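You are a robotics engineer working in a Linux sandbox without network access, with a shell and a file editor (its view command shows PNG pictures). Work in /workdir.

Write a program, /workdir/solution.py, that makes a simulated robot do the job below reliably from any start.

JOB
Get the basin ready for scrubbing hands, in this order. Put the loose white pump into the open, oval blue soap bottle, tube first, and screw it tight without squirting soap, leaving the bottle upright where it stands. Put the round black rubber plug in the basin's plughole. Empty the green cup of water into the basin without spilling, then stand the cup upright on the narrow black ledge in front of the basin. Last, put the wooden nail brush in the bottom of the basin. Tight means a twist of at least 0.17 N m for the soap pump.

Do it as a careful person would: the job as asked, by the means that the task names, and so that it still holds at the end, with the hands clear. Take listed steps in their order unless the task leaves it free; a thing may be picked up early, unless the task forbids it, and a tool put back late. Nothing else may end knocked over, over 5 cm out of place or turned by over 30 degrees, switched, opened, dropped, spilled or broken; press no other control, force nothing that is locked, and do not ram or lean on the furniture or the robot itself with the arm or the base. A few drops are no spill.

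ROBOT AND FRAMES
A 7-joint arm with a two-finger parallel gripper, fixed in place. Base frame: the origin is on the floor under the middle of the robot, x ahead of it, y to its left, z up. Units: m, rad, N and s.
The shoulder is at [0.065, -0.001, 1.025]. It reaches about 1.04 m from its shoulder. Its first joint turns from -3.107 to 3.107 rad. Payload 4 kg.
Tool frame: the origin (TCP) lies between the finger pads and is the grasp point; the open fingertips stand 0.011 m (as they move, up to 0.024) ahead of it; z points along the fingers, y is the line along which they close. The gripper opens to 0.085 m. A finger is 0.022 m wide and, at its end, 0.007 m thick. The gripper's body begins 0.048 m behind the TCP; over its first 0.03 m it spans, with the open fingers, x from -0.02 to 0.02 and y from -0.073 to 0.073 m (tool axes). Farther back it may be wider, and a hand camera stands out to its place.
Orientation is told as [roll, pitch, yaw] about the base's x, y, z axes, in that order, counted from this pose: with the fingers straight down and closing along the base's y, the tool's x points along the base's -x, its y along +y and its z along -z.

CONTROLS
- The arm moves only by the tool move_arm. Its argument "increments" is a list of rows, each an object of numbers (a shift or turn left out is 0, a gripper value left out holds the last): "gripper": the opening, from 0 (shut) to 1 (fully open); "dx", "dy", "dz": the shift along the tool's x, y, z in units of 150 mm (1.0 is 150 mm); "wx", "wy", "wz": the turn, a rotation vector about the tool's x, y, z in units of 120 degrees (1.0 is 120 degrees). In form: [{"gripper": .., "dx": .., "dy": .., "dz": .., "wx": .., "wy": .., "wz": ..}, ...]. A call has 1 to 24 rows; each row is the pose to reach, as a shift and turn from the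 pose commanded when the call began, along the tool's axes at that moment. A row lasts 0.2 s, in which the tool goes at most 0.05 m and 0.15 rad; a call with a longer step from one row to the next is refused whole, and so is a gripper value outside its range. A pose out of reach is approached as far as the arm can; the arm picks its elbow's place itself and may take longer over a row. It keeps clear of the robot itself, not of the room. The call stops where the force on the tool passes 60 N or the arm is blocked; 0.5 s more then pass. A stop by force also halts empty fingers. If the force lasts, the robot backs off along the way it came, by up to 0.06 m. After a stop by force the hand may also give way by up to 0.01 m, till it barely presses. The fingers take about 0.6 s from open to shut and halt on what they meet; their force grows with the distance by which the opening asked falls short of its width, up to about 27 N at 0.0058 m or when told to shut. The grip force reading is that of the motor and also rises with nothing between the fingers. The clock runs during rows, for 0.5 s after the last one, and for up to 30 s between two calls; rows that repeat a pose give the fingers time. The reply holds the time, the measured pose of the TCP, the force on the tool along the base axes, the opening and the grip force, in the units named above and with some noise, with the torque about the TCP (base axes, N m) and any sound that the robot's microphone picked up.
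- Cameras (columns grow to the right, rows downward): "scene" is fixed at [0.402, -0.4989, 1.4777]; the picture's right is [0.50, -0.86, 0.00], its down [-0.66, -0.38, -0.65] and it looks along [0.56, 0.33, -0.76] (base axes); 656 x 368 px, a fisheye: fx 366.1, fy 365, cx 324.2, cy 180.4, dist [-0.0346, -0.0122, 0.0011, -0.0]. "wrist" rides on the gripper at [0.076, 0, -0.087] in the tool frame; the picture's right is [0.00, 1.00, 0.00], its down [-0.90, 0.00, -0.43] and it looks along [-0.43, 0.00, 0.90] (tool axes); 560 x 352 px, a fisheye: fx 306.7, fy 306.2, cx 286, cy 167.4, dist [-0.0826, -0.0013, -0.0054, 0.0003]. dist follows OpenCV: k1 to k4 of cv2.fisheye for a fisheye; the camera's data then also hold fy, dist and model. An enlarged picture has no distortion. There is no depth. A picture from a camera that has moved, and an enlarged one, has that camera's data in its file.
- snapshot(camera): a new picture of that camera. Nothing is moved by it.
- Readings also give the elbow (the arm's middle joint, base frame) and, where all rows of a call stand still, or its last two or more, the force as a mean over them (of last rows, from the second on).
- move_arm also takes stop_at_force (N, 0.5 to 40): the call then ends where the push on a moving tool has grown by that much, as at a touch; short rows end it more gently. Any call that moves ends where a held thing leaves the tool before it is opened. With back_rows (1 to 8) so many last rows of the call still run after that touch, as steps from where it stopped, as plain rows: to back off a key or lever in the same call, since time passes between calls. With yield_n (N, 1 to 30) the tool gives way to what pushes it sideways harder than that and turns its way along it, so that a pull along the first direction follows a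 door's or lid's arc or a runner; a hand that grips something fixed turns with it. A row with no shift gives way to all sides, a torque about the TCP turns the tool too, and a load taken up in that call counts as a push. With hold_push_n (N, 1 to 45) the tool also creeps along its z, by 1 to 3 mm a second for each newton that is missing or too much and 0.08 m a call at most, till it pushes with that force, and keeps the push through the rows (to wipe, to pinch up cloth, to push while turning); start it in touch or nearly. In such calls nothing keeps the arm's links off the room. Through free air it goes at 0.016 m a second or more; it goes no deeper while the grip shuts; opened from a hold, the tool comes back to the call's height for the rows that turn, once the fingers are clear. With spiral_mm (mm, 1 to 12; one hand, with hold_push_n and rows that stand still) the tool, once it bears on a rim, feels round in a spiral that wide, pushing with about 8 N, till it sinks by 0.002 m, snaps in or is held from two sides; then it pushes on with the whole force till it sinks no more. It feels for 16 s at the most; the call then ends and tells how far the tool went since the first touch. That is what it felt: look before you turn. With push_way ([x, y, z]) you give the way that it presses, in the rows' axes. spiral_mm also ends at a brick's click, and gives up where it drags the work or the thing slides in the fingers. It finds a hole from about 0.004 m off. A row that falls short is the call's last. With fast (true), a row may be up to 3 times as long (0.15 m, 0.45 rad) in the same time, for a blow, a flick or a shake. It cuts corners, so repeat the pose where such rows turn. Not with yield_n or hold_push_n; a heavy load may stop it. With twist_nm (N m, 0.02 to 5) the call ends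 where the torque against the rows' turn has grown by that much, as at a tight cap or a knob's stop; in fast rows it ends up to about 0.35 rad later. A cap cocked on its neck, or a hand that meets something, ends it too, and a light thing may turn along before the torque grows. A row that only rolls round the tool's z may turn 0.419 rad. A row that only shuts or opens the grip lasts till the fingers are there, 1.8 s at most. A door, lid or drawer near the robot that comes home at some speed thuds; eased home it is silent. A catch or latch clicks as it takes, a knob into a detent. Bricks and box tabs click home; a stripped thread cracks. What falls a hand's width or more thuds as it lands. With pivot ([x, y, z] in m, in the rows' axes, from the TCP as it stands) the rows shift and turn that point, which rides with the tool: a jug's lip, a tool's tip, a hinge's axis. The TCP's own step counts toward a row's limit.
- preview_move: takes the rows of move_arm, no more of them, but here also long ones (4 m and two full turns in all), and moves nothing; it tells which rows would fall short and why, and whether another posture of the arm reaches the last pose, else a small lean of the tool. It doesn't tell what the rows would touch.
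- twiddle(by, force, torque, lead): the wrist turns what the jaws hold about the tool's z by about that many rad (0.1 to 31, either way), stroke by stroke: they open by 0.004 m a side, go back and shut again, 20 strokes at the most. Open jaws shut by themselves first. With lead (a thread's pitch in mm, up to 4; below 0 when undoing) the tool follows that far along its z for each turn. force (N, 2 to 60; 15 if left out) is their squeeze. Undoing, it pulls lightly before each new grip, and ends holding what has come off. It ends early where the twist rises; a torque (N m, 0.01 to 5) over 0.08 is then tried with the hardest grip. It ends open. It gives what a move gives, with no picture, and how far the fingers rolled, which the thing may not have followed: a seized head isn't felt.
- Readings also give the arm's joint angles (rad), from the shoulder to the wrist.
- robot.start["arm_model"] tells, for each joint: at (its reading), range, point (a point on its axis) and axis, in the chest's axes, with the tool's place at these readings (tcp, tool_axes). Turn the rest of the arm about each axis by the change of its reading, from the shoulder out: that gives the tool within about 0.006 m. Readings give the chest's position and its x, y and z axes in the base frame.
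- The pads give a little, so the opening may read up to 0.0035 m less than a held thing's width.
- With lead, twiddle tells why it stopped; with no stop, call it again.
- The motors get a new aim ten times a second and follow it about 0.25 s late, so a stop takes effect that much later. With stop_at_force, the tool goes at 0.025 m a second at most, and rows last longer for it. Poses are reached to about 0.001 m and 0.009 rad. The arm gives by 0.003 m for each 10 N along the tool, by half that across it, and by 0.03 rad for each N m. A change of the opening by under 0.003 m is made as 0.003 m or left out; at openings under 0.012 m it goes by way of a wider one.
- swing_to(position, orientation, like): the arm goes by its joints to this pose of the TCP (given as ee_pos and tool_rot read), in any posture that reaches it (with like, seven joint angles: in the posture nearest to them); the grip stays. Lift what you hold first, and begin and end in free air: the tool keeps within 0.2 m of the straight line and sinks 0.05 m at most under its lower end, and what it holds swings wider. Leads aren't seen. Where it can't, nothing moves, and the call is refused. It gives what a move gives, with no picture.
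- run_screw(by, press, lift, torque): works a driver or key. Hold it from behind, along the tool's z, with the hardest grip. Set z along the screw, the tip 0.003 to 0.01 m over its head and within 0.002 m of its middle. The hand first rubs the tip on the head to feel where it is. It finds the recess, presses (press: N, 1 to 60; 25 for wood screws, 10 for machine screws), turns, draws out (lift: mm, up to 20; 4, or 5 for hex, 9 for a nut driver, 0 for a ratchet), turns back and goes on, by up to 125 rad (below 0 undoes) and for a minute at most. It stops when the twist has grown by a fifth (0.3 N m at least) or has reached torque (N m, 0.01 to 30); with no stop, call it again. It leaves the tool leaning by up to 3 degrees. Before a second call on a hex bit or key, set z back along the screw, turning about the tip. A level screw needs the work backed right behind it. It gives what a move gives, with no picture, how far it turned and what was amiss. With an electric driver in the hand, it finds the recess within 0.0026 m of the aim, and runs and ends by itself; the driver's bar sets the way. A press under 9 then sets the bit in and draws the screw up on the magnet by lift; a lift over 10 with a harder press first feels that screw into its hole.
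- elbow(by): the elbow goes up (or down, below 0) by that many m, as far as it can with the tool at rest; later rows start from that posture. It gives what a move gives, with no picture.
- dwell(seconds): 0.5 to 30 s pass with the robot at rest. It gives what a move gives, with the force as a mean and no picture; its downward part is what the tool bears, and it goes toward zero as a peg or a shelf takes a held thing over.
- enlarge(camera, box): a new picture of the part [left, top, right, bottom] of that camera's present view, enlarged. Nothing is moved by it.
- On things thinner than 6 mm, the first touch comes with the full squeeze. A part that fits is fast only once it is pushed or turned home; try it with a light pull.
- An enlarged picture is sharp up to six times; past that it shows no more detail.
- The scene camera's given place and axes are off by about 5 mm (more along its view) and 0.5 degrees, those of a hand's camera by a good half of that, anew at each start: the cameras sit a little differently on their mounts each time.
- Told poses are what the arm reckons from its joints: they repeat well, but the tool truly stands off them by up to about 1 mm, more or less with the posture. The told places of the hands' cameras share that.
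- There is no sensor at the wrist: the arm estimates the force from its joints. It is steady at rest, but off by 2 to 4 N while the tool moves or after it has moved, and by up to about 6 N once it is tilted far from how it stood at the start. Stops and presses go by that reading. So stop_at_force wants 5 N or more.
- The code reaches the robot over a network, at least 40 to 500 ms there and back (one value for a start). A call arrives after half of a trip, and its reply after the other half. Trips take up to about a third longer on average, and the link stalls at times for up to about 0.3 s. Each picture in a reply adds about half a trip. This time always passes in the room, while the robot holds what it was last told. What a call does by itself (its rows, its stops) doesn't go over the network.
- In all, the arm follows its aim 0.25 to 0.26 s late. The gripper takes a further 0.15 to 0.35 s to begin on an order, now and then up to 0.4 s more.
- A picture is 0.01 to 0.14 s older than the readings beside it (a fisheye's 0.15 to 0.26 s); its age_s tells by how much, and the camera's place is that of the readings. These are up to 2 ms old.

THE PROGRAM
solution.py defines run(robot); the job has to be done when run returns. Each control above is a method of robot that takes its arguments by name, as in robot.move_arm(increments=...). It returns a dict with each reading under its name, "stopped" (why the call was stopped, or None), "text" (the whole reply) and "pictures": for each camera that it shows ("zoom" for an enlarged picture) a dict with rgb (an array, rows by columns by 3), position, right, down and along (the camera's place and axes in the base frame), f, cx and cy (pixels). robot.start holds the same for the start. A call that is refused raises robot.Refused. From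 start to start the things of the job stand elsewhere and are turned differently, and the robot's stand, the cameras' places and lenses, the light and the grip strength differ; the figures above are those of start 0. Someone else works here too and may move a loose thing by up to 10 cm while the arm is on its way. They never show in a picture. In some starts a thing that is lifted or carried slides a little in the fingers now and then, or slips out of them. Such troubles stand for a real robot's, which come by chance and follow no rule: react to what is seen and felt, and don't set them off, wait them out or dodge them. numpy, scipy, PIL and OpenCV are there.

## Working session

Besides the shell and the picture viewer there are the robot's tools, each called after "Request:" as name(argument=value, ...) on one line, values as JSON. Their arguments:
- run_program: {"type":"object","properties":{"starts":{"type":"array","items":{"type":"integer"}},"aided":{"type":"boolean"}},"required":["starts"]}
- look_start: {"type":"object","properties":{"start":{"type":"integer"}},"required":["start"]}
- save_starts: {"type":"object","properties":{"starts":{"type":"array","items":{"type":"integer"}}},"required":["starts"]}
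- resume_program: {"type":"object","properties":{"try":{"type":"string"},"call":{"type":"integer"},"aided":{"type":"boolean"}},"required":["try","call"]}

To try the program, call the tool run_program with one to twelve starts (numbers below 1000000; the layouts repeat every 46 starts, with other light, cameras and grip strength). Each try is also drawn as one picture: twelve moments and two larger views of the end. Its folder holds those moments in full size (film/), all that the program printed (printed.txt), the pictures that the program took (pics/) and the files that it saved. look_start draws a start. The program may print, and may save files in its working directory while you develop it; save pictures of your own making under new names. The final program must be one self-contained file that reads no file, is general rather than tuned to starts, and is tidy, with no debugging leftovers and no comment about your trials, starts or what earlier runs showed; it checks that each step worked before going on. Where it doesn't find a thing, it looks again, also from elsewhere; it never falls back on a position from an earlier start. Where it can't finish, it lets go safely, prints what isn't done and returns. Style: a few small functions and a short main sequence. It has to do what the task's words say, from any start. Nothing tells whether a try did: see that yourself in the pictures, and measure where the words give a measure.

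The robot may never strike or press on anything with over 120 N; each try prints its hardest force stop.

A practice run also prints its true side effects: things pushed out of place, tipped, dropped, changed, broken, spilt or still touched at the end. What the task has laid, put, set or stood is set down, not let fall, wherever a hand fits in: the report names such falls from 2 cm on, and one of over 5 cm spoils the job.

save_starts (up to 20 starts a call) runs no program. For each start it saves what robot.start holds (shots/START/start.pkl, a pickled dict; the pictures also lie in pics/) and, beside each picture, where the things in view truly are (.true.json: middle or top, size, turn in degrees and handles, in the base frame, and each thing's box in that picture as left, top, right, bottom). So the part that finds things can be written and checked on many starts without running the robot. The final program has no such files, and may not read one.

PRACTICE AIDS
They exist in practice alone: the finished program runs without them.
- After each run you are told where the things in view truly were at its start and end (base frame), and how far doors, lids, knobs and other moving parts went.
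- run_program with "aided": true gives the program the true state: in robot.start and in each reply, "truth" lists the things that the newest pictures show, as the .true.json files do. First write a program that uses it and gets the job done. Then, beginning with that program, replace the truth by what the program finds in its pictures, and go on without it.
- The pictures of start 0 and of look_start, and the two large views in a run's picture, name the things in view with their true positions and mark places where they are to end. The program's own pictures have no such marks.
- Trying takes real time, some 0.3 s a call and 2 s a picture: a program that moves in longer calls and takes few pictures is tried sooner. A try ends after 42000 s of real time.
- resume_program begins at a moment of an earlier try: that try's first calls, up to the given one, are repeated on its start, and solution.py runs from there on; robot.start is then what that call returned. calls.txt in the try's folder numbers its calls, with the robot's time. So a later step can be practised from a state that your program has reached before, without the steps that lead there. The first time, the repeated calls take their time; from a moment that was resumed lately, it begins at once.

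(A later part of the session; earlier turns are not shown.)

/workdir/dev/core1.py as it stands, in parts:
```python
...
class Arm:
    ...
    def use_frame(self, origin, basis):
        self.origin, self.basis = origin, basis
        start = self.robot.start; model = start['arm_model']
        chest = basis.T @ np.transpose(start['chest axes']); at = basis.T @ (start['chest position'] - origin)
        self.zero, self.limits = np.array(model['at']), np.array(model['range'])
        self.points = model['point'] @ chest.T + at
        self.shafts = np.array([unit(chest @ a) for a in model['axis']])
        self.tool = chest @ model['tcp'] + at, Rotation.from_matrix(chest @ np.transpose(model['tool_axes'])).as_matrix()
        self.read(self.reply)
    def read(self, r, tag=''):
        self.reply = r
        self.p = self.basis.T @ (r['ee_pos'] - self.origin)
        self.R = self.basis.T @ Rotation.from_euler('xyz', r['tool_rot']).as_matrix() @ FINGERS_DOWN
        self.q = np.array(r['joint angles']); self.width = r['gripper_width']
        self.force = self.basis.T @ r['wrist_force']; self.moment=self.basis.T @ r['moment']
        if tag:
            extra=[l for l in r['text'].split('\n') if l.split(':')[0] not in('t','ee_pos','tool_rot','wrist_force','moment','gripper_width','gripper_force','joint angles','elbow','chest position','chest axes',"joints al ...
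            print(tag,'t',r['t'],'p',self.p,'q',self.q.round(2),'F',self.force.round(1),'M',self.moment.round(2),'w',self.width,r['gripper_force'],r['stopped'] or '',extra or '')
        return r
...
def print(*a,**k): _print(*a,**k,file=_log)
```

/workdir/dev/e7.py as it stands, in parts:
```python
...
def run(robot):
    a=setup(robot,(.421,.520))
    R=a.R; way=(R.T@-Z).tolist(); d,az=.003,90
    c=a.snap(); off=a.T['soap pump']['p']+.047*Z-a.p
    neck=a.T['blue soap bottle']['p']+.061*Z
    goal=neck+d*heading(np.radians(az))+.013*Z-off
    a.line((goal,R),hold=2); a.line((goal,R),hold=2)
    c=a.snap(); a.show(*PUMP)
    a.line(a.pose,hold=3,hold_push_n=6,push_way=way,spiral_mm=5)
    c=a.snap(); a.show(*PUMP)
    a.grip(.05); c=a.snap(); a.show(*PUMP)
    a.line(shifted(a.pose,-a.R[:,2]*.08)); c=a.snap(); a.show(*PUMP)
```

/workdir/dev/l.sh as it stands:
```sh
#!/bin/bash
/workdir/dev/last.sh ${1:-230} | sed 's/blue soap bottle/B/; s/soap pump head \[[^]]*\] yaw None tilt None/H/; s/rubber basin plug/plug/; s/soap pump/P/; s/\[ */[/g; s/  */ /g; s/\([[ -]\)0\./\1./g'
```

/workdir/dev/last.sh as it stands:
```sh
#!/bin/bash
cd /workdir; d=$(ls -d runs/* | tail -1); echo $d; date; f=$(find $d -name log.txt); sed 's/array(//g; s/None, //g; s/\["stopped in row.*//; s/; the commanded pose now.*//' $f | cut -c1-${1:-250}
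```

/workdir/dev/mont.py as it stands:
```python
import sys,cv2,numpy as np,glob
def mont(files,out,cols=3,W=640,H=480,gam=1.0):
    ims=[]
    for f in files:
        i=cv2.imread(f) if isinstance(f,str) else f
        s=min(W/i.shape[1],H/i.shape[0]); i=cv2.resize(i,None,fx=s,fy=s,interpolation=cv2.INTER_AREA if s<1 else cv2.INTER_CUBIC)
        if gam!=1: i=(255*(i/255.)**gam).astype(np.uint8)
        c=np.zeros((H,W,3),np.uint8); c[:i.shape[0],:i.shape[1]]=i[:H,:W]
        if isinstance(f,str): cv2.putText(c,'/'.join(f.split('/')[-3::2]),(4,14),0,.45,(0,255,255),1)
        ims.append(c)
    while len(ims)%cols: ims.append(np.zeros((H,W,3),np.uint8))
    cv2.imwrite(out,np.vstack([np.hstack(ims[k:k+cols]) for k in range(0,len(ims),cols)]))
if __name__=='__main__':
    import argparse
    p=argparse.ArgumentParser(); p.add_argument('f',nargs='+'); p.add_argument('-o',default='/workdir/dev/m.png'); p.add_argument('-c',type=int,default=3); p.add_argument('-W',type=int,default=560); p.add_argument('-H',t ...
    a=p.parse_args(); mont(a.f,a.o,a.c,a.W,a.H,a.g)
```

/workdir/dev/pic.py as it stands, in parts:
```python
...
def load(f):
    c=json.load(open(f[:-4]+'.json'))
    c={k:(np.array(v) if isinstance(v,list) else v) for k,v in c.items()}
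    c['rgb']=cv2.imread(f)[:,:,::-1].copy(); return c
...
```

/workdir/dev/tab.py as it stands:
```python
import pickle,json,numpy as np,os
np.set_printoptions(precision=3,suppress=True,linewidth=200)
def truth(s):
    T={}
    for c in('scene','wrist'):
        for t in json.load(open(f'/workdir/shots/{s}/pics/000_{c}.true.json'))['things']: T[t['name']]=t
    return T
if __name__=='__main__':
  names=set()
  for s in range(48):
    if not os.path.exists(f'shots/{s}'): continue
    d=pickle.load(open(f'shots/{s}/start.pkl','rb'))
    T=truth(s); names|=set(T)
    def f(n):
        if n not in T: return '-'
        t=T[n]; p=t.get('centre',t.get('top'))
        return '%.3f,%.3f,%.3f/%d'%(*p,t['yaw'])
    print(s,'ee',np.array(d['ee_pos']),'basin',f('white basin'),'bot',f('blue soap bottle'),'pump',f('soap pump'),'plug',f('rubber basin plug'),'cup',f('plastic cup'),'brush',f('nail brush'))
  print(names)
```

```bash
cd /workdir && dev/l.sh 330| sed 's/q \[[^]]*\]//'; sed -i 's/d,az=.003,90/d,az=.003,200/' solution.py
```

```text
runs/019_start1
Fri Jan 1 11:51:48 UTC 2027
line t 26.1 p [.0235 -.2396 .8894]  F [.4 -.4 .5] M [.09 .01 -.03] w .0275 27.6 
line t 27.3 p [.0233 -.2401 .8899]  F [. -.3 .6] M [.01 -.08 -.02] w .0275 26.9 
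 T P [.0141 -.2461 .832 ] yaw -174.0 tilt 0 | B [.0134 -.2496 .805 ] yaw -51.0 tilt 0 
line t 43.0 p [.025 -.2429 .8757]  F [1.3 .7 3.6] M [-.1 -. .1] w .0275 27.3 stopped in row 4: it sank and bears again, or is held from two sides; the commanded pose is now the measured one ['the tool went since the first touch: [-.0011, -.0036, -.0085]', 'stopped in r
 T P [.017 -.2475 .818 ] yaw -177.0 tilt 2 | B [.017 -.2475 .806 ] yaw -51.0 tilt 2 
grip t 44.5 p [.0248 -.2429 .8757]  F [.6 .5 1.8] M [-.03 -.07 .09] w .05 .1 
 T P [.0191 -.2468 .817 ] yaw -177.0 tilt 0 | B [.0191 -.2468 .805 ] yaw -51.0 tilt 0 
line t 46.0 p [.0733 -.2131 .9318]  F [1.2 -.6 .1] M [.03 .18 -.05] w .05 .0 
 T P [.0191 -.2468 .817 ] yaw -177.0 tilt 0 | B [.0191 -.2468 .805 ] yaw -51.0 tilt 0 
```

Request:
resume_program(try="runs/008_start1", call=14, aided=true)

```text
start 1: the program ran to its end; ended at 50 s after 10 calls; force stops 0; side effects: none; picture: runs/020_start1/film.png
truly, at the start (base frame, m): blue soap bottle middle [0.254, 0.334, 0.805], turned -51.0 degrees; rubber basin plug middle [0.39, 0.233, 0.763], turned -177.0 degrees; plughole top [0.419, 0.514, 0.772], turned -45.0 degrees; plastic cup middle [0.598, -0.011, 0.794], turned 35.0 degrees; white basin middle [0.421, 0.52, 0.808], turned -45.0 degrees; basin ledge top [0.249, 0.348, 0.744], turned -45.0 degrees; nail brush middle [0.153, 0.439, 0.761], turned -49.0 degrees; basin top [0.421, 0.52, 0.78], turned -45.0 degrees; soap pump head middle [0.328, 0.243, 0.755], slid to -0.0 (shut 0.0, open 0.011); soap pump middle [0.3, 0.32, 0.758], turned 26.0 degrees
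truly, at the end (base frame, m): blue soap bottle middle [0.253, 0.335, 0.805], turned -51.0 degrees; rubber basin plug middle [0.39, 0.233, 0.763], turned -177.0 degrees; plughole top [0.419, 0.514, 0.772], turned -45.0 degrees; plastic cup middle [0.598, -0.011, 0.794], turned 35.0 degrees; white basin middle [0.421, 0.52, 0.808], turned -45.0 degrees; basin ledge top [0.249, 0.348, 0.744], turned -45.0 degrees; nail brush middle [0.153, 0.439, 0.761], turned -49.0 degrees; basin top [0.421, 0.52, 0.78], turned -45.0 degrees; soap pump head middle [0.26, 0.327, 0.907], slid to -0.0 (shut 0.0, open 0.011); soap pump middle [0.248, 0.346, 0.827], turned -171.0 degrees; tap knob middle [0.497, 0.59, 1.034], turned to 0.0 degrees (shut 0.0, open 90.0)
truly, parts that move: soap pump head slides from 0 (shut) to 11 (open) mm: -0 at the start, -0 to -0 on the way, -0 at the end; tap knob turns from 0 (shut) to 90 (open) degrees: 0 at the start, 0 to 0 on the way, 0 at the end
```

```bash
cd /workdir && dev/l.sh 330| sed 's/q \[[^]]*\]//'
```

```text
runs/020_start1
Fri Jan 1 11:52:40 UTC 2027
line t 26.1 p [.0212 -.2442 .8894]  F [.5 -.4 .5] M [.16 -.02 -.04] w .0275 27.6 
line t 27.3 p [.0204 -.244 .8893]  F [.1 . 1.2] M [.07 -.18 -.04] w .0275 26.8 
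 T P [.0113 -.2503 .832 ] yaw -174.0 tilt 0 | B [.0134 -.2496 .805 ] yaw -51.0 tilt 0 
line t 45.2 p [.0245 -.245 .8843]  F [-1.6 1.4 9.3] M [.73 -.94 .28] w .0275 27.2 ['the tool went since the first touch: [.0023, -.0041, .0001]']
 T P [.0163 -.251 .827 ] yaw -172.0 tilt 1 | B [.012 -.251 .805] yaw -51.0 tilt 1 
grip t 48.0 p [.0245 -.2454 .8841]  F [-.1 .6 1. ] M [.03 -.23 .13] w .05 .0 
 T P [.0007 -.2454 .827 ] yaw -171.0 tilt 21 | B [.012 -.2496 .805 ] yaw -51.0 tilt 0 
line t 49.5 p [.0754 -.2087 .9339]  F [.6 -.6 .7] M [.06 .04 -.12] w .05 .0 
 T P [.0007 -.2454 .827 ] yaw -171.0 tilt 21 | B [.012 -.2496 .805 ] yaw -51.0 tilt 0 
```

```bash
cd /workdir && cat > dev/lp.py <<'E'
import sys,glob,json,numpy as np
np.set_printoptions(precision=2,suppress=True)
c,s=np.cos(np.radians(-45)),np.sin(np.radians(-45)); B=np.array([[c,-s,0],[s,c,0],[0,0,1]]); O=np.array([.421,.52,0])
for d in sys.argv[1:]:
  for f in sorted(glob.glob(d+'/pics/*wrist.json')):
    j=json.load(open(f)); print(f[5:-5],B.T@(j['position']-O),B.T@j['along'])
E
python3 dev/lp.py runs/002_start1 runs/005_start1 runs/006_start1; python3 - <<'E'
import sys; sys.path.insert(0,'/workdir/dev')
from tab import *
for s in range(46):
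    T=truth(s); b=T['white basin']; a=np.radians(b['yaw']); B=np.array([[np.cos(a),-np.sin(a)],[np.sin(a),np.cos(a)]])
    def f(n):
        if n not in T: return '-'
        t=T[n]; p=B.T@(np.array(t['centre'][:2])-b['centre'][:2]); return '%d,%d/%d'%(*(p*1000),(t['yaw']-b['yaw'])%180)
    o=B.T@(np.array([.065,0])-b['centre'][:2])
    print(s,'%d,%d'%tuple(o*1000),f('nail brush'),f('rubber basin plug'),f('plastic cup').split('/')[0],end=' | ' if s%3<2 else '\n')
E
```

```text
002_start1/pics/000_wrist [ 0.19 -0.33  1.21] [ 0.3   0.31 -0.9 ]
005_start1/pics/000_wrist [ 0.19 -0.33  1.21] [ 0.3   0.31 -0.9 ]
005_start1/pics/002_wrist [ 0.16 -0.28  1.23] [ 0.02  0.22 -0.98]
005_start1/pics/005_wrist [ 0.14 -0.27  1.18] [-0.01  0.16 -0.99]
006_start1/pics/000_wrist [ 0.19 -0.33  1.21] [ 0.3   0.31 -0.9 ]
006_start1/pics/013_wrist [ 0.19 -0.22  1.29] [ 0.31 -0.3  -0.9 ]
006_start1/pics/017_wrist [-0.   -0.12  1.15] [ 0.    0.3  -0.95]
006_start1/pics/021_wrist [ 0.36 -0.28  0.98] [-0.81  0.12 -0.58]
006_start1/pics/027_wrist [ 0.36 -0.28  1.13] [-0.81  0.12 -0.58]
006_start1/pics/032_wrist [ 0.36 -0.28  1.23] [-0.81  0.12 -0.58]
0 65,-720 -226,-211/61 234,-202/178 379,-386 | 1 115,-619 -132,-246/176 181,-224/48 500,-250 | 2 24,-670 -185,-207/52 186,-181/11 323,-460
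3 66,-719 -130,-277/161 203,-272/96 441,-260 | 4 115,-719 -101,-255/65 225,-218/10 267,-103 | 5 66,-670 -120,-260/16 192,-248/51 437,-231
6 166,-720 -80,-237/75 194,-273/73 284,-147 | 7 69,-601 -226,-208/132 225,-221/148 412,-379 | 8 166,-669 -112,-242/11 209,-264/8 347,-325
9 115,-670 -217,-209/103 216,-274/61 370,-224 | 10 115,-670 -227,-216/163 190,-220/132 449,-359 | 11 65,-620 -203,-258/129 193,-197/113 416,-341
12 115,-670 -203,-250/152 175,-278/73 313,-361 | 13 116,-620 -219,-197/169 181,-243/69 444,-150 | 14 116,-620 -224,-188/153 248,-190/26 475,-176
15 116,-620 -106,-239/79 169,-250/148 299,-441 | 16 65,-720 -150,-215/147 174,-265/8 476,-401 | 17 65,-620 -135,-229/159 189,-205/128 328,-282
18 166,-669 -232,-243/113 180,-180/47 425,-192 | 19 115,-719 -122,-283/14 168,-268/88 392,-222 | 20 24,-619 -199,-226/78 215,-266/106 304,-341
21 115,-670 -178,-217/152 195,-262/87 410,-369 | 22 65,-669 -196,-258/130 172,-274/38 492,-200 | 23 166,-669 -204,-228/22 193,-253/56 292,-376
24 115,-719 -148,-272/31 179,-181/77 425,-124 | 25 166,-669 -70,-231/79 259,-276/70 461,-256 | 26 115,-670 -101,-223/94 168,-215/126 304,-427
27 115,-719 -98,-246/7 226,-278/34 478,-415 | 28 116,-620 -114,-240/152 190,-267/29 378,-180 | 29 115,-719 -210,-210/96 218,-208/6 488,-143
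30 115,-670 -94,-247/153 185,-205/11 400,-105 | 31 115,-670 -234,-193/103 200,-217/27 332,-465 | 32 66,-670 -166,-265/9 252,-236/167 408,-282
33 166,-620 -169,-255/49 246,-247/87 393,-322 | 34 166,-669 -205,-214/42 243,-214/156 519,-215 | 35 66,-670 -155,-206/69 182,-206/5 512,-241
36 116,-620 -126,-258/162 210,-270/24 356,-371 | 37 166,-620 -212,-256/122 236,-271/144 439,-180 | 38 115,-670 -84,-270/94 195,-243/123 329,-282
39 66,-719 -202,-222/146 197,-212/85 388,-432 | 40 115,-670 -155,-205/164 244,-210/28 304,-353 | 41 166,-669 -188,-203/155 219,-205/152 538,-378
42 166,-669 -103,-222/123 249,-229/114 488,-218 | 43 115,-619 -176,-265/76 236,-262/91 436,-418 | 44 116,-770 -218,-194/28 168,-236/179 480,-316
45 66,-670 -111,-201/156 197,-197/88 511,-358 | 
```

```bash
cd /workdir && python3 dev/mont.py runs/006_start1/pics/0{21,27,17}_wrist.png runs/005_start1/pics/002_wrist.png -c 2 -W 840 -H 528 -g .65
```

```text
(no output)
```

View /workdir/dev/m.png

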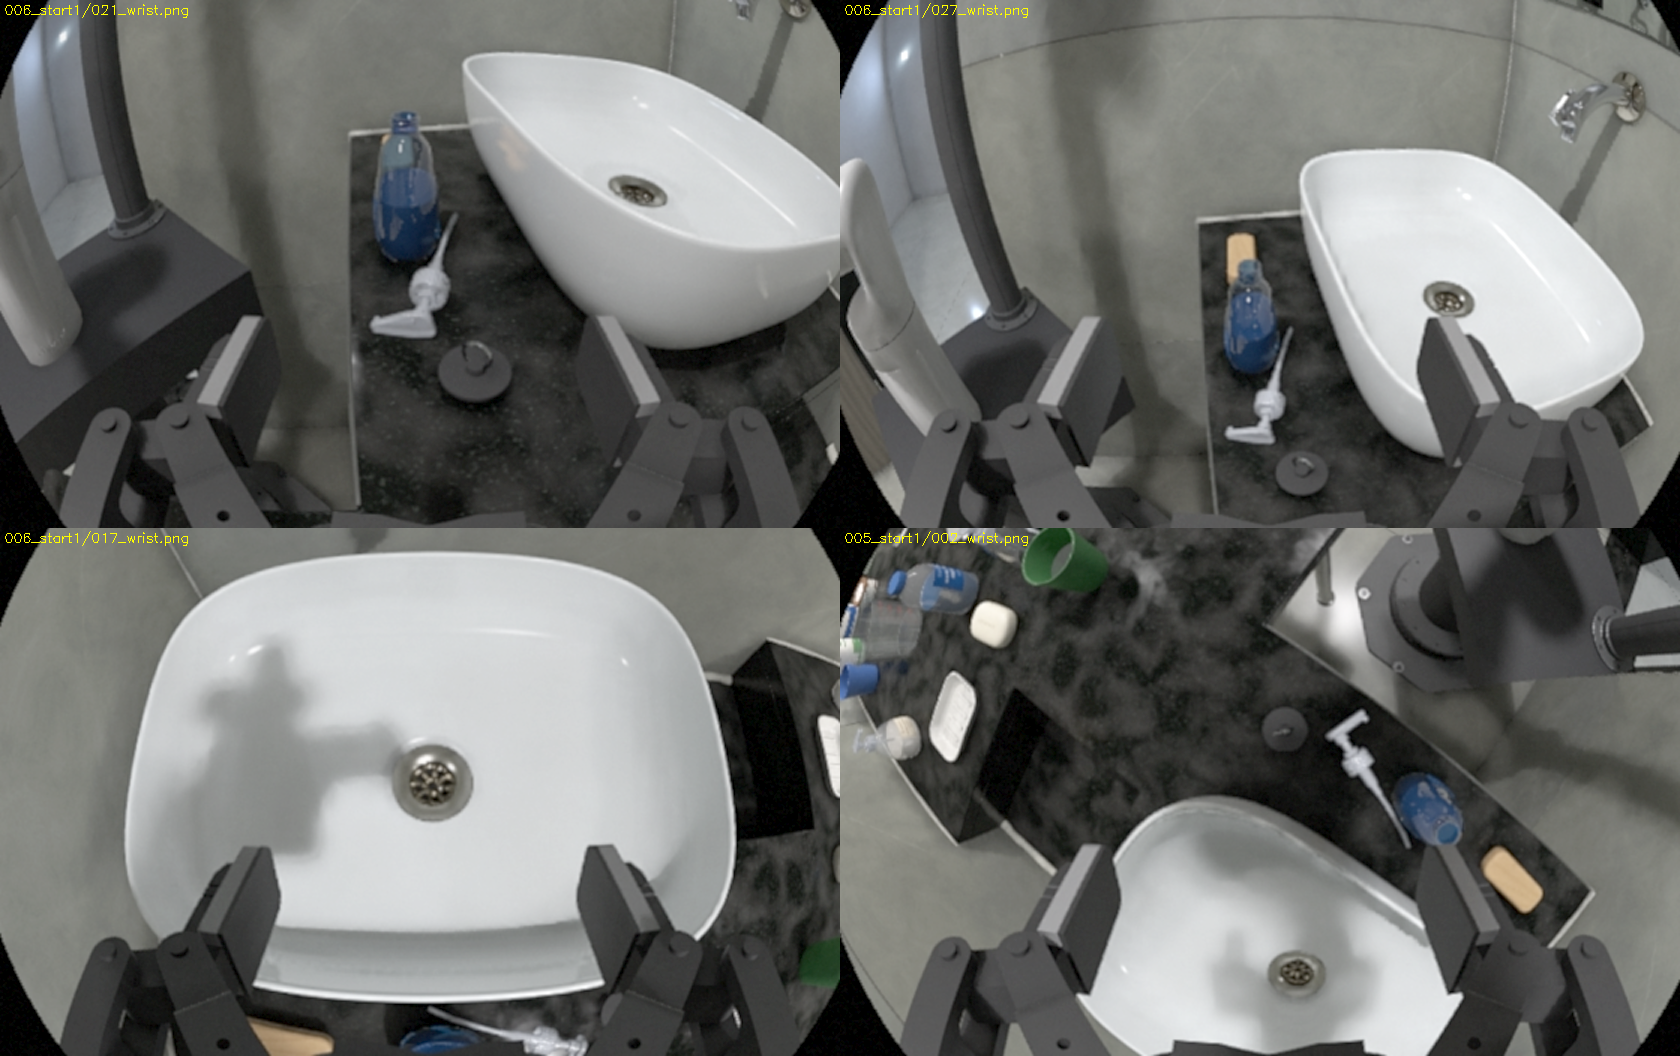

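```bash
cd /workdir/dev && cat > ov.py <<'E'
import json,cv2,numpy as np,sys
from mont import mont
X,Y,Z=np.eye(3)
def project(c,P):
    P=np.atleast_2d(P)-c['position']; x,y,z=P@c['right'],P@c['down'],P@c['along']
    if c.get('model')=='fisheye':
        r=np.hypot(x,y)+1e-12; t=np.arctan2(r,z); k=c['dist']
        td=t*(1+k[0]*t**2+k[1]*t**4+k[2]*t**6+k[3]*t**8); x,y=x/r*td,y/r*td
    else: x,y=x/z,y/z
    return np.c_[c['cx']+c['f']*x,c['cy']+c.get('fy',c['f'])*y]
def load(f,O=(.421,.52),yaw=-45):
    c=json.load(open(f[:-4]+'.json')); c={k:(np.array(v) if isinstance(v,list) else v) for k,v in c.items()}
    c['rgb']=cv2.imread(f)[:,:,::-1].copy(); a=np.radians(yaw); B=np.array([[np.cos(a),-np.sin(a),0],[np.sin(a),np.cos(a),0],[0,0,1]])
    c['position']=B.T@(c['position']-[*O,0])
    for k in('right','down','along'): c[k]=B.T@c[k]
    return c
def draw(c,curves,k=2,g=.65):
    im=cv2.resize((255*(c['rgb'][:,:,::-1]/255.)**g).astype(np.uint8),None,fx=k,fy=k,interpolation=cv2.INTER_CUBIC)
    for P,col in curves:
        for u in project(c,P):
            if np.abs(u).max()<5000: cv2.circle(im,tuple(int(round(x)) for x in (u+.5)*k-.5),1,col,-1)
    return im
def sup(a,b,n,z,N=120,at=(0,0)):
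    t=np.linspace(0,2*np.pi,N,endpoint=False); f=lambda x:np.sign(x)*np.abs(x)**(2/n)
    return np.c_[at[0]+a*f(np.cos(t)),at[1]+b*f(np.sin(t)),np.full(N,z)]
if __name__=='__main__':
    cur=[(sup(.237,.175,3.6,.873),(0,0,255)),(sup(.222,.16,3.6,.81),(0,255,0)),(sup(.19,.13,3.6,.744),(255,0,0)),(sup(.16,.10,3.6,.744),(0,255,255))]
    ims=[draw(load('../runs/'+f),cur,1.5) for f in('006_start1/pics/021_wrist.png','006_start1/pics/027_wrist.png','006_start1/pics/017_wrist.png','005_start1/pics/002_wrist.png')]
    mont(ims,'m.png',2,840,528)
E
python3 ov.py
```

```text
(no output)
```

View /workdir/dev/m.png

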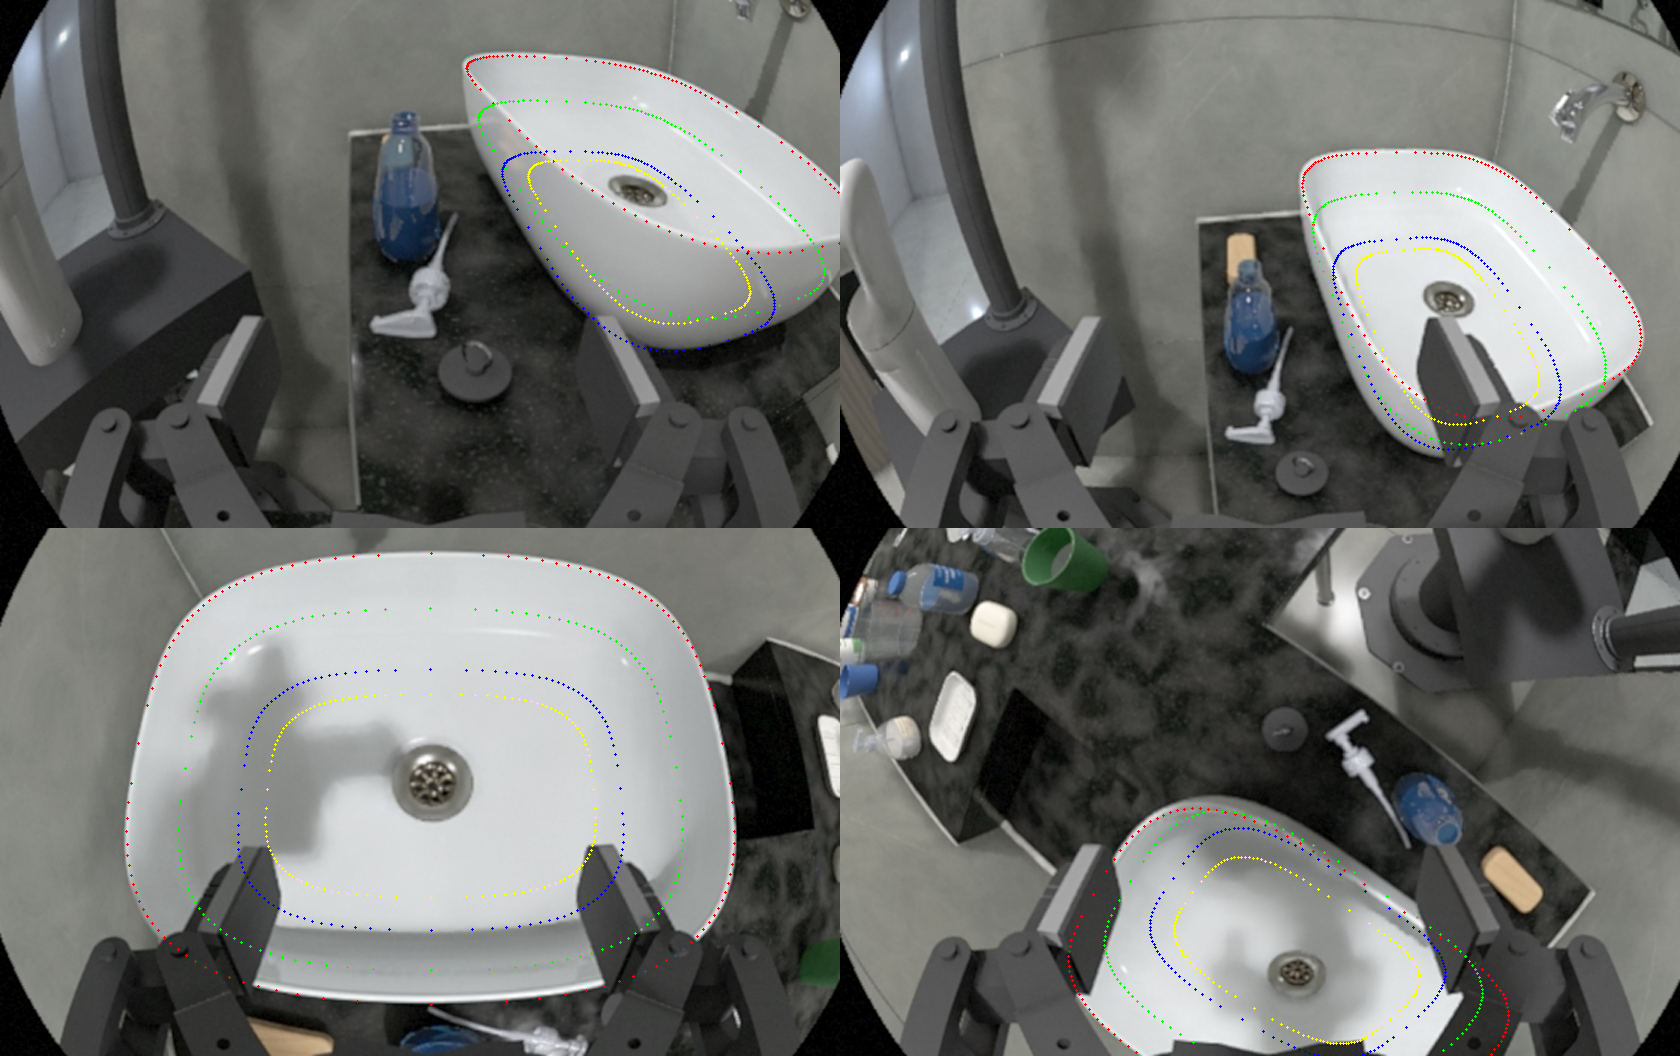

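```bash
cd /workdir/dev && cat > p1_arm.py <<'E'
"""Get a basin ready: screw the pump into the soap bottle, plug the basin, empty the cup, put the brush in.

Poses are 4 x 4 matrices in the basin's frame: the origin is on the floor under the basin's middle,
x runs to the right along the basin, y towards the wall with the tap, z up.
"""
import cv2
import numpy as np
from scipy import ndimage, optimize
from scipy.spatial.transform import Rotation, Slerp

X, Y, Z = np.eye(3)
DEG = np.pi / 180
FINGERS_DOWN = np.diag([-1., 1., -1., 1.])
OPEN = .085


class Trouble(Exception):
    """A step did not come out as it should."""


def require(condition, complaint):
    if not condition:
        raise Trouble(complaint)


# ---------------------------------------------------------------- geometry

def shift(x=0., y=0., z=0.):
    pose = np.eye(4)
    pose[:3, 3] = x, y, z
    return pose


def turn(axis, angle):
    pose = np.eye(4)
    pose[:3, :3] = cv2.Rodrigues(np.asarray(axis, float) * angle)[0]
    return pose


def frame(x, y, z, origin):
    return np.vstack([np.column_stack([x, y, z, origin]), [0, 0, 0, 1]])


def place(pose):
    return pose[..., :3, 3]


def carry(pose, points):
    """Points given in the frame of a pose, as seen from outside it."""
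    return points @ np.swapaxes(pose[..., :3, :3], -1, -2) + place(pose)[..., None, :]


def yaw_of(pose):
    return np.arctan2(pose[1, 0], pose[0, 0])


def gap(a, b):
    return np.linalg.norm(place(a) - place(b), axis=-1)


def at_height(pose, z):
    return shift(z=max(0, z - pose[2, 3])) @ pose


def pointing(heading, tilt, lean=0.):
    """The tool tilted from straight down towards a heading, camera on top, and leant sideways."""
    return turn(Z, heading) @ turn(X, lean) @ turn(Y, np.pi - tilt) @ turn(Z, np.pi)


def resample(poses, step=.04, spin=.13, count=None):
    """Evenly spaced poses along a path, without its first."""
    poses = np.array(poses)
    turns = Rotation.from_matrix(poses[:, :3, :3])
    effort = np.maximum(gap(poses[1:], poses[:-1]) / step, (turns[1:] * turns[:-1].inv()).magnitude() / spin)
    marks = np.r_[0, np.cumsum(effort + 1e-6)]
    stops = np.linspace(0, marks[-1], (count or int(marks[-1]) + 1) + 1)[1:]
    path = np.tile(np.eye(4), (len(stops), 1, 1))
    path[:, :3, :3] = Slerp(marks, turns)(stops).as_matrix()
    path[:, :3, 3] = np.transpose([np.interp(stops, marks, axis) for axis in place(poses).T])
    return path


# ---------------------------------------------------------------- the arm

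class Arm:
    """The robot's controls, readings and kinematics in a frame of one's choice."""

    UPPER_ARM, FOREARM, HAND = .42, .314, .31

    def __init__(self, robot):
        self.robot, self.reply = robot, robot.start
        self.mount = np.eye(4)
        self.set_frame(np.eye(4))

    def set_frame(self, origin):
        """Work in the frame that has this pose in the robot's base frame."""
        start, model = self.robot.start, self.robot.start['arm_model']
        self.base = np.linalg.inv(origin)
        chest = self.base @ frame(*start['chest axes'], start['chest position'])
        self.zero, self.limits = np.array(model['at']), np.array(model['range'])
        self.pivots = carry(chest, np.array(model['point']))
        self.shafts = np.array(model['axis']) @ chest[:3, :3].T
        self.shafts /= np.linalg.norm(self.shafts, axis=1, keepdims=True)
        self.tool = chest @ frame(*model['tool_axes'], model['tcp'])
        self.read(self.reply)

    def read(self, reply):
        self.reply, self.joints, self.width = reply, np.array(reply['joint angles']), reply['gripper_width']
        roll, pitch, yaw = reply['tool_rot']
        self.pose = self.base @ shift(*reply['ee_pos']) @ turn(Z, yaw) @ turn(Y, pitch) @ turn(X, roll) @ FINGERS_DOWN
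        self.force = self.base[:3, :3] @ reply['wrist_force']
        return reply['stopped']

    def forward(self, joints):
        """Tool poses, joint places and joint axes for rows of joint angles."""
        link = np.tile(np.eye(4), (len(joints), 1, 1))
        pivots, shafts = np.zeros((2, len(joints), 7, 3))
        for i in range(7):
            pivots[:, i], shafts[:, i] = link[:, :3] @ np.r_[self.pivots[i], 1], link[:, :3, :3] @ self.shafts[i]
            bend = Rotation.from_rotvec(np.outer(joints[:, i] - self.zero[i], self.shafts[i])).as_matrix()
            link[:, :3, :3] = link[:, :3, :3] @ bend
            link[:, :3, 3] = pivots[:, i] - link[:, :3, :3] @ self.pivots[i]
        return link @ self.tool, pivots, shafts

    def postures(self, poses):
        """Joint angles with the elbow up, and how much reach there is to spare, for rows of tool poses."""
        wrist = (place(poses) - self.HAND * poses[:, :3, 2] - self.pivots[1]) @ self.base[:3, :3]
        upper, fore, far = self.UPPER_ARM, self.FOREARM, np.linalg.norm(wrist, axis=1)
        span = np.clip(far, .15, upper + fore - .001)
        joints = np.zeros((len(poses), 7))
        joints[:, 0] = np.arctan2(wrist[:, 1], wrist[:, 0])
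        joints[:, 3] = np.arccos((span ** 2 - upper ** 2 - fore ** 2) / (2 * upper * fore))
        joints[:, 1] = np.arccos(wrist[:, 2] / far) - np.arcsin(fore * np.sin(joints[:, 3]) / span)
        rest = np.swapaxes(self.forward(joints)[0], 1, 2)[:, :3, :3] @ poses[:, :3, :3]
        joints[:, 4] = np.arctan2(rest[:, 1, 2], -rest[:, 0, 2])
        joints[:, 5] = np.arccos(np.clip(rest[:, 2, 2], -1, 1))
        joints[:, 6] = np.arctan2(rest[:, 2, 1], rest[:, 2, 0])
        return joints, upper + fore - far

    def send(self, poses, **options):
        """One call with a row for each pose; tells why it stopped, if it did."""
        rows = []
        for step in np.linalg.inv(self.pose) @ poses:
            values = np.r_[place(step) / .15, Rotation.from_matrix(step[:3, :3]).as_rotvec() / (120 * DEG)]
            rows.append(dict(zip(('dx', 'dy', 'dz', 'wx', 'wy', 'wz'), values.tolist())))
        return self.read(self.robot.move_arm(increments=rows, **options))

    def move(self, *poses, step=.04, spin=.13, **options):
        """Go through poses, till something stops the arm."""
        path = resample([self.pose, *poses], step, spin)
        for part in np.array_split(path, -(-len(path) // 22)):
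            stopped = self.send(part, **options)
            if stopped:
                return stopped
        return None

    def reach(self, pose, within=.001, **pace):
        """Go to a pose in free air and correct what it was missed by."""
        for _ in range(4):
            stopped = self.move(pose, **pace)
            if stopped or gap(self.pose, pose) < within:
                break
        require(not stopped and gap(self.pose, pose) < .005, 'the arm could not get to its place')

    def press(self, force, rows=6, **options):
        """Stand still and push straight down; a force of 1 N takes an earlier push off again."""
        return self.send([self.pose] * rows, hold_push_n=force, push_way=(-self.pose[2, :3]).tolist(), **options)

    def grip(self, width):
        self.read(self.robot.move_arm(increments=[{'gripper': float(min(1, width / OPEN))}]))
        return self.width
E
cat > p2_plan.py <<'E'


# ---------------------------------------------------------------- keeping clear

TOP, RIM, BASIN_FLOOR = .744, .873, .776
BASIN_HALF = np.array([.237, .175])
FURNITURE = [  # opposite corners of boxes
    ((-.9, -2, 0), (-.275, 1, 3)),  # wall on the left
    ((-1, .225, 0), (.56, .9, 3)),  # wall behind the basin
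    ((-.025, .075, .99), (.03, .23, 1.12)),  # tap
    ((-.28, .14, 1.22), (.56, .23, 2)),  # towel
    ((-.28, -.33, 1.16), (-.2, -.05, 1.37)),  # towel ring
    ((.585, -.27, 0), (1.5, .3, .91)),  # things at the back of the counter
    ((.66, -.56, 0), (1.5, .3, 1))]  # things farther along the counter
BULK = {  # half length, half width, corner radius, height
    'bottle': (.041, .029, .028, .122), 'pump': (.088, .012, .01, .03), 'plug': (.024, .024, .024, .038),
    'cup': (.037, .037, .037, .1), 'brush': (.048, .018, .008, .034), 'spout': (.036, .016, .012, .16)}


def box_distance(points, half, radius=0.):
    """Signed distance to a centred box whose upright edges are rounded."""
    beyond = np.abs(points) - half
    x, y, up = beyond[..., 0] + radius, beyond[..., 1] + radius, beyond[..., 2]
    side = np.hypot(np.maximum(x, 0), np.maximum(y, 0)) + np.minimum(np.maximum(x, y), 0) - radius
    return np.hypot(np.maximum(side, 0), np.maximum(up, 0)) + np.minimum(np.maximum(side, up), 0)


def basin_distance(points):
    """Roughly the signed distance to the basin's shell."""
    flat, z = np.abs(points[..., :2]) / BASIN_HALF + 1e-9, points[..., 2]
    size = (flat ** 4).sum(-1) ** .25
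    outside = (size - 1) / np.linalg.norm((flat / size[..., None]) ** 3 / BASIN_HALF, axis=-1)
    outer = outside + np.interp(z, [TOP, .775, .81, RIM], [.04, .02, .008, 0])
    inner = -outside - np.interp(z, [BASIN_FLOOR, .79, .82, RIM], [.09, .05, .025, .012])
    return np.hypot(np.maximum(np.maximum(outer, inner), 0), np.maximum(z - RIM, 0)) + np.minimum(
        np.maximum(np.maximum(outer, inner), z - RIM), 0)


def fingertip(width):
    """How far the fingertips stand ahead of the TCP."""
    return .024 - .013 * (width / OPEN) ** 2.5


def hand_balls(width):
    """The hand as balls: x, y, z in the tool's frame, and radius."""
    pad, tip = width / 2, fingertip(width)
    finger = [(.008, pad + .0035, tip - .003, .004), (.008, pad + .0035, tip - .022, .004),
              (.006, pad + .014, tip - .05, .013), (.006, pad * .6 + .032, -.055, .014),
              (.006, pad * .2 + .05, -.078, .014)]
    body = [(0, .02, -.068, .021), (.08, .008, -.102, .023), (.055, .025, -.154, .024)]
    return np.array([(x * a, y * b, z, r) for x, y, z, r in finger for a in (-1, 1) for b in (-1, 1)]
                    + [(x, y * b, z, r) for x, y, z, r in body for b in (-1, 1)] + [(-.04, 0, -.103, .022)]
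                    + [(0, 0, z, .044) for z in (-.11, -.15, -.19, -.23, -.27, -.31)])


def load_balls(name, hold):
    """A held thing as balls in the tool's frame."""
    length, width, _, height = BULK[name]
    radius = min(width, height / 2)
    centres = np.array([(x, 0, z) for x in np.linspace(radius - length, length - radius, 7)
                        for z in (radius, height - radius)])
    return np.c_[carry(hold, centres), np.full(len(centres), radius)]


class Cell:
    """The arm, where things are known to be, and what is in the hand."""

    def __init__(self, robot):
        self.arm = Arm(robot)
        self.things = {}
        self.load = np.zeros((0, 4))

    def clearance(self, points, ignore=()):
        distances = [basin_distance(points)]
        for low, high in np.array(FURNITURE):
            distances.append(box_distance(points - (low + high) / 2, (high - low) / 2))
        for name, pose in self.things.items():
            if name in BULK and name not in ignore:
                length, width, radius, height = BULK[name]
                local = (points - place(pose)) @ pose[:3, :3] - Z * height / 2
                distances.append(box_distance(local, (length, width, height / 2), radius))
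        return np.min(distances, axis=0)

    def rate(self, paths, width=None, load=None, ignore=(), joints=None):
        """A mark for each path: 1 with room to spare everywhere, below 0 where it collides or can't be reached."""
        arm, paths = self.arm, np.array(paths)
        poses = paths.reshape(-1, 4, 4)
        planned, spare = arm.postures(poses)
        joints = planned if joints is None else joints
        balls = np.vstack([hand_balls(arm.width if width is None else width), self.load if load is None else load])
        hand = carry(poses, balls[:, :3])
        pivots = arm.forward(joints)[1]
        forearm = np.linspace(pivots[:, 3], pivots[:, 5], 5, axis=1)
        body = balls[:, 2] < -.05
        room = np.min([(self.clearance(hand, ignore) - balls[:, 3]).min(1),
                       (hand[:, body, 2] - balls[body, 3] - TOP).min(1),
                       (box_distance(hand - arm.pivots[1] + Z * .5, (.07, .07, .56), .07) - balls[:, 3]).min(1),
                       self.clearance(forearm).min(1) - .07], axis=0)
        slack = np.minimum(joints - arm.limits[:, 0], arm.limits[:, 1] - joints).min(1)
        marks = np.min([room / .025, slack / .35, (joints[:, 5] - .1) / .35, spare / .03], axis=0)
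        jumps = np.abs(np.diff(joints.reshape(len(paths), -1, 7), axis=1)).max(axis=(1, 2), initial=0)
        return np.where(jumps < 2, marks.reshape(len(paths), -1).min(1).clip(max=1), -9)

    def choose(self, paths, costs=0, **how):
        """The best of some paths, with an eye to their costs."""
        marks = self.rate(paths, **how)
        best = np.argmax(marks - costs * (marks > .3))
        require(marks[best] > .05, 'there is no clear way')
        return paths[best]

    def effort(self, poses):
        """How far the joints have to turn to get to each pose."""
        return np.abs(self.arm.postures(np.array(poses))[0] - self.arm.joints).max(1)

    def travel(self, goal, **pace):
        """Go to a pose by way of the joints, as high up as it takes to keep clear."""
        arm, routes = self.arm, []
        if abs(arm.joints[2]) > .2:
            arm.read(arm.robot.elbow(by=.2))
        for height in (0, .97, 1.04, 1.11, 1.18):
            ends = np.array([at_height(arm.pose, height), at_height(goal, height)])
            swing = arm.forward(np.linspace(*arm.postures(ends)[0], 24))[0]
            misses = ends @ np.linalg.inv(swing[[0, -1]])
            swing = np.vstack([ends[:1], resample(misses, count=23) @ swing[1:]])
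            swing[:, 2, 3] = np.maximum(swing[:, 2, 3], ends[:, 2, 3].min())
            routes.append(resample([arm.pose, *swing, goal], count=48))
        route = self.choose(routes, costs=np.arange(len(routes)) * .05)
        require(not arm.move(*route, **pace), 'the arm was stopped on its way')
        require(gap(arm.pose, goal) < .02, 'the arm fell short')
E
cat > t2.py <<'E'
import pickle,sys
exec(open('/workdir/dev/p1_arm.py').read()+open('/workdir/dev/p2_plan.py').read())
np.set_printoptions(precision=3,suppress=True,linewidth=200)
from tab import truth
class Rb: pass
def cell_for(s):
    r=Rb(); r.start=pickle.load(open(f'/workdir/shots/{s}/start.pkl','rb')); c=Cell(r)
    b=truth(s)['white basin']; c.arm.set_frame(shift(*b['centre'][:2])@turn(Z,b['yaw']*DEG)); return c
if __name__=='__main__':
  for s in (0,1,2,3):
    c=cell_for(s); a=c.arm
    print(a.joints,a.postures(a.pose[None]),gap(a.forward(a.joints[None])[0],a.pose))
    P=np.array([shift(u,v,z)@pointing(h*DEG,t*DEG) for u,v,z,h,t in [(0,0,.8,90,25),(.2,-.25,.77,120,25),(.4,-.3,.82,170,60),(-.2,-.22,.77,140,25)]])
    q,sp=a.postures(P); F=a.forward(q)[0]; print(q,sp,gap(F,P),np.abs(F-P)[:,:3,:3].max((1,2)),c.rate(P[:,None],.04))
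  print(pointing(0,30*DEG), a.tool)
E
python3 t2.py
```

```text
[ 1.318  0.103 -0.007  1.503  0.     1.536  1.817] (array([[1.342, 0.104, 0.   , 1.498, 0.   , 1.54 , 1.799]]), array([0.192])) [0.]
[[ 0.898  0.952  0.     1.258  0.1    0.499 -0.19 ]
 [ 0.279  0.732  0.     1.988 -1.125  0.413  2.076]
 [-0.225  1.408  0.     0.549 -0.689  1.99   2.394]
 [ 1.165  0.777  0.     1.85  -1.023  0.236  1.463]] [0.137 0.324 0.027 0.284] [0.006 0.005 0.004 0.006] [0. 0. 0. 0.] [ 1.     0.895 -2.805  0.39 ]
[-0.346  0.253 -0.995  1.438  0.211  1.562  2.506] (array([[0.427, 0.148, 0.   , 1.447, 0.   , 1.547, 2.717]]), array([0.179])) [0.001]
[[ 1.012  0.803  0.     1.616  0.316  0.31  -0.508]
 [ 0.267  0.644  0.     2.331 -1.733  0.379  2.744]
 [-0.313  1.171  0.     1.146 -0.558  1.739  2.676]
 [ 1.371  0.709  0.     2.059 -1.946  0.129  2.21 ]] [0.221 0.429 0.115 0.345] [0.006 0.007 0.007 0.006] [0. 0. 0. 0.] [ 0.601  0.57  -2.899  0.084]
[-0.972  0.059  0.019  1.548  0.     1.531 -2.15 ] (array([[-0.969,  0.06 ,  0.   ,  1.544,  0.002,  1.534, -2.171]]), array([0.203])) [0.]
[[-0.725  0.86   0.     1.476  0.071  0.37  -0.121]
 [-1.427  0.71   0.     2.057 -1.145  0.441  2.234]
 [-1.877  1.436  0.     0.48  -0.643  2.069  2.432]
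 [-0.442  0.715  0.     2.041 -1.555  0.215  2.042]] [0.186 0.344 0.021 0.34 ] [0.007 0.006 0.005 0.007] [0. 0. 0. 0.] [ 0.772  0.973 -2.779  0.329]
[ 1.901 -0.489  1.239  1.634  0.463  1.667  2.487] (array([[ 0.047, -0.007,  0.   ,  1.615, -0.   ,  1.531,  3.094]]), array([0.221])) [0.]
[[ 0.896  0.946  0.     1.272  0.099  0.491 -0.188]
 [ 0.272  0.729  0.     1.993 -1.13   0.414  2.087]
 [-0.23   1.406  0.     0.551 -0.686  1.992  2.398]
 [ 1.164  0.773  0.     1.861 -1.049  0.233  1.491]] [0.14  0.326 0.027 0.287] [0.006 0.005 0.003 0.006] [0. 0. 0. 0.] [ 1.     0.898 -2.886  0.381]
[[ 0.866  0.     0.5    0.   ]
 [ 0.    -1.     0.     0.   ]
 [ 0.5    0.    -0.866  0.   ]
 [ 0.     0.     0.     1.   ]] [[-0.707 -0.707  0.     0.275]
 [-0.707  0.707  0.001 -0.488]
 [-0.001  0.001 -1.     1.123]
 [ 0.     0.     0.     1.   ]]
```

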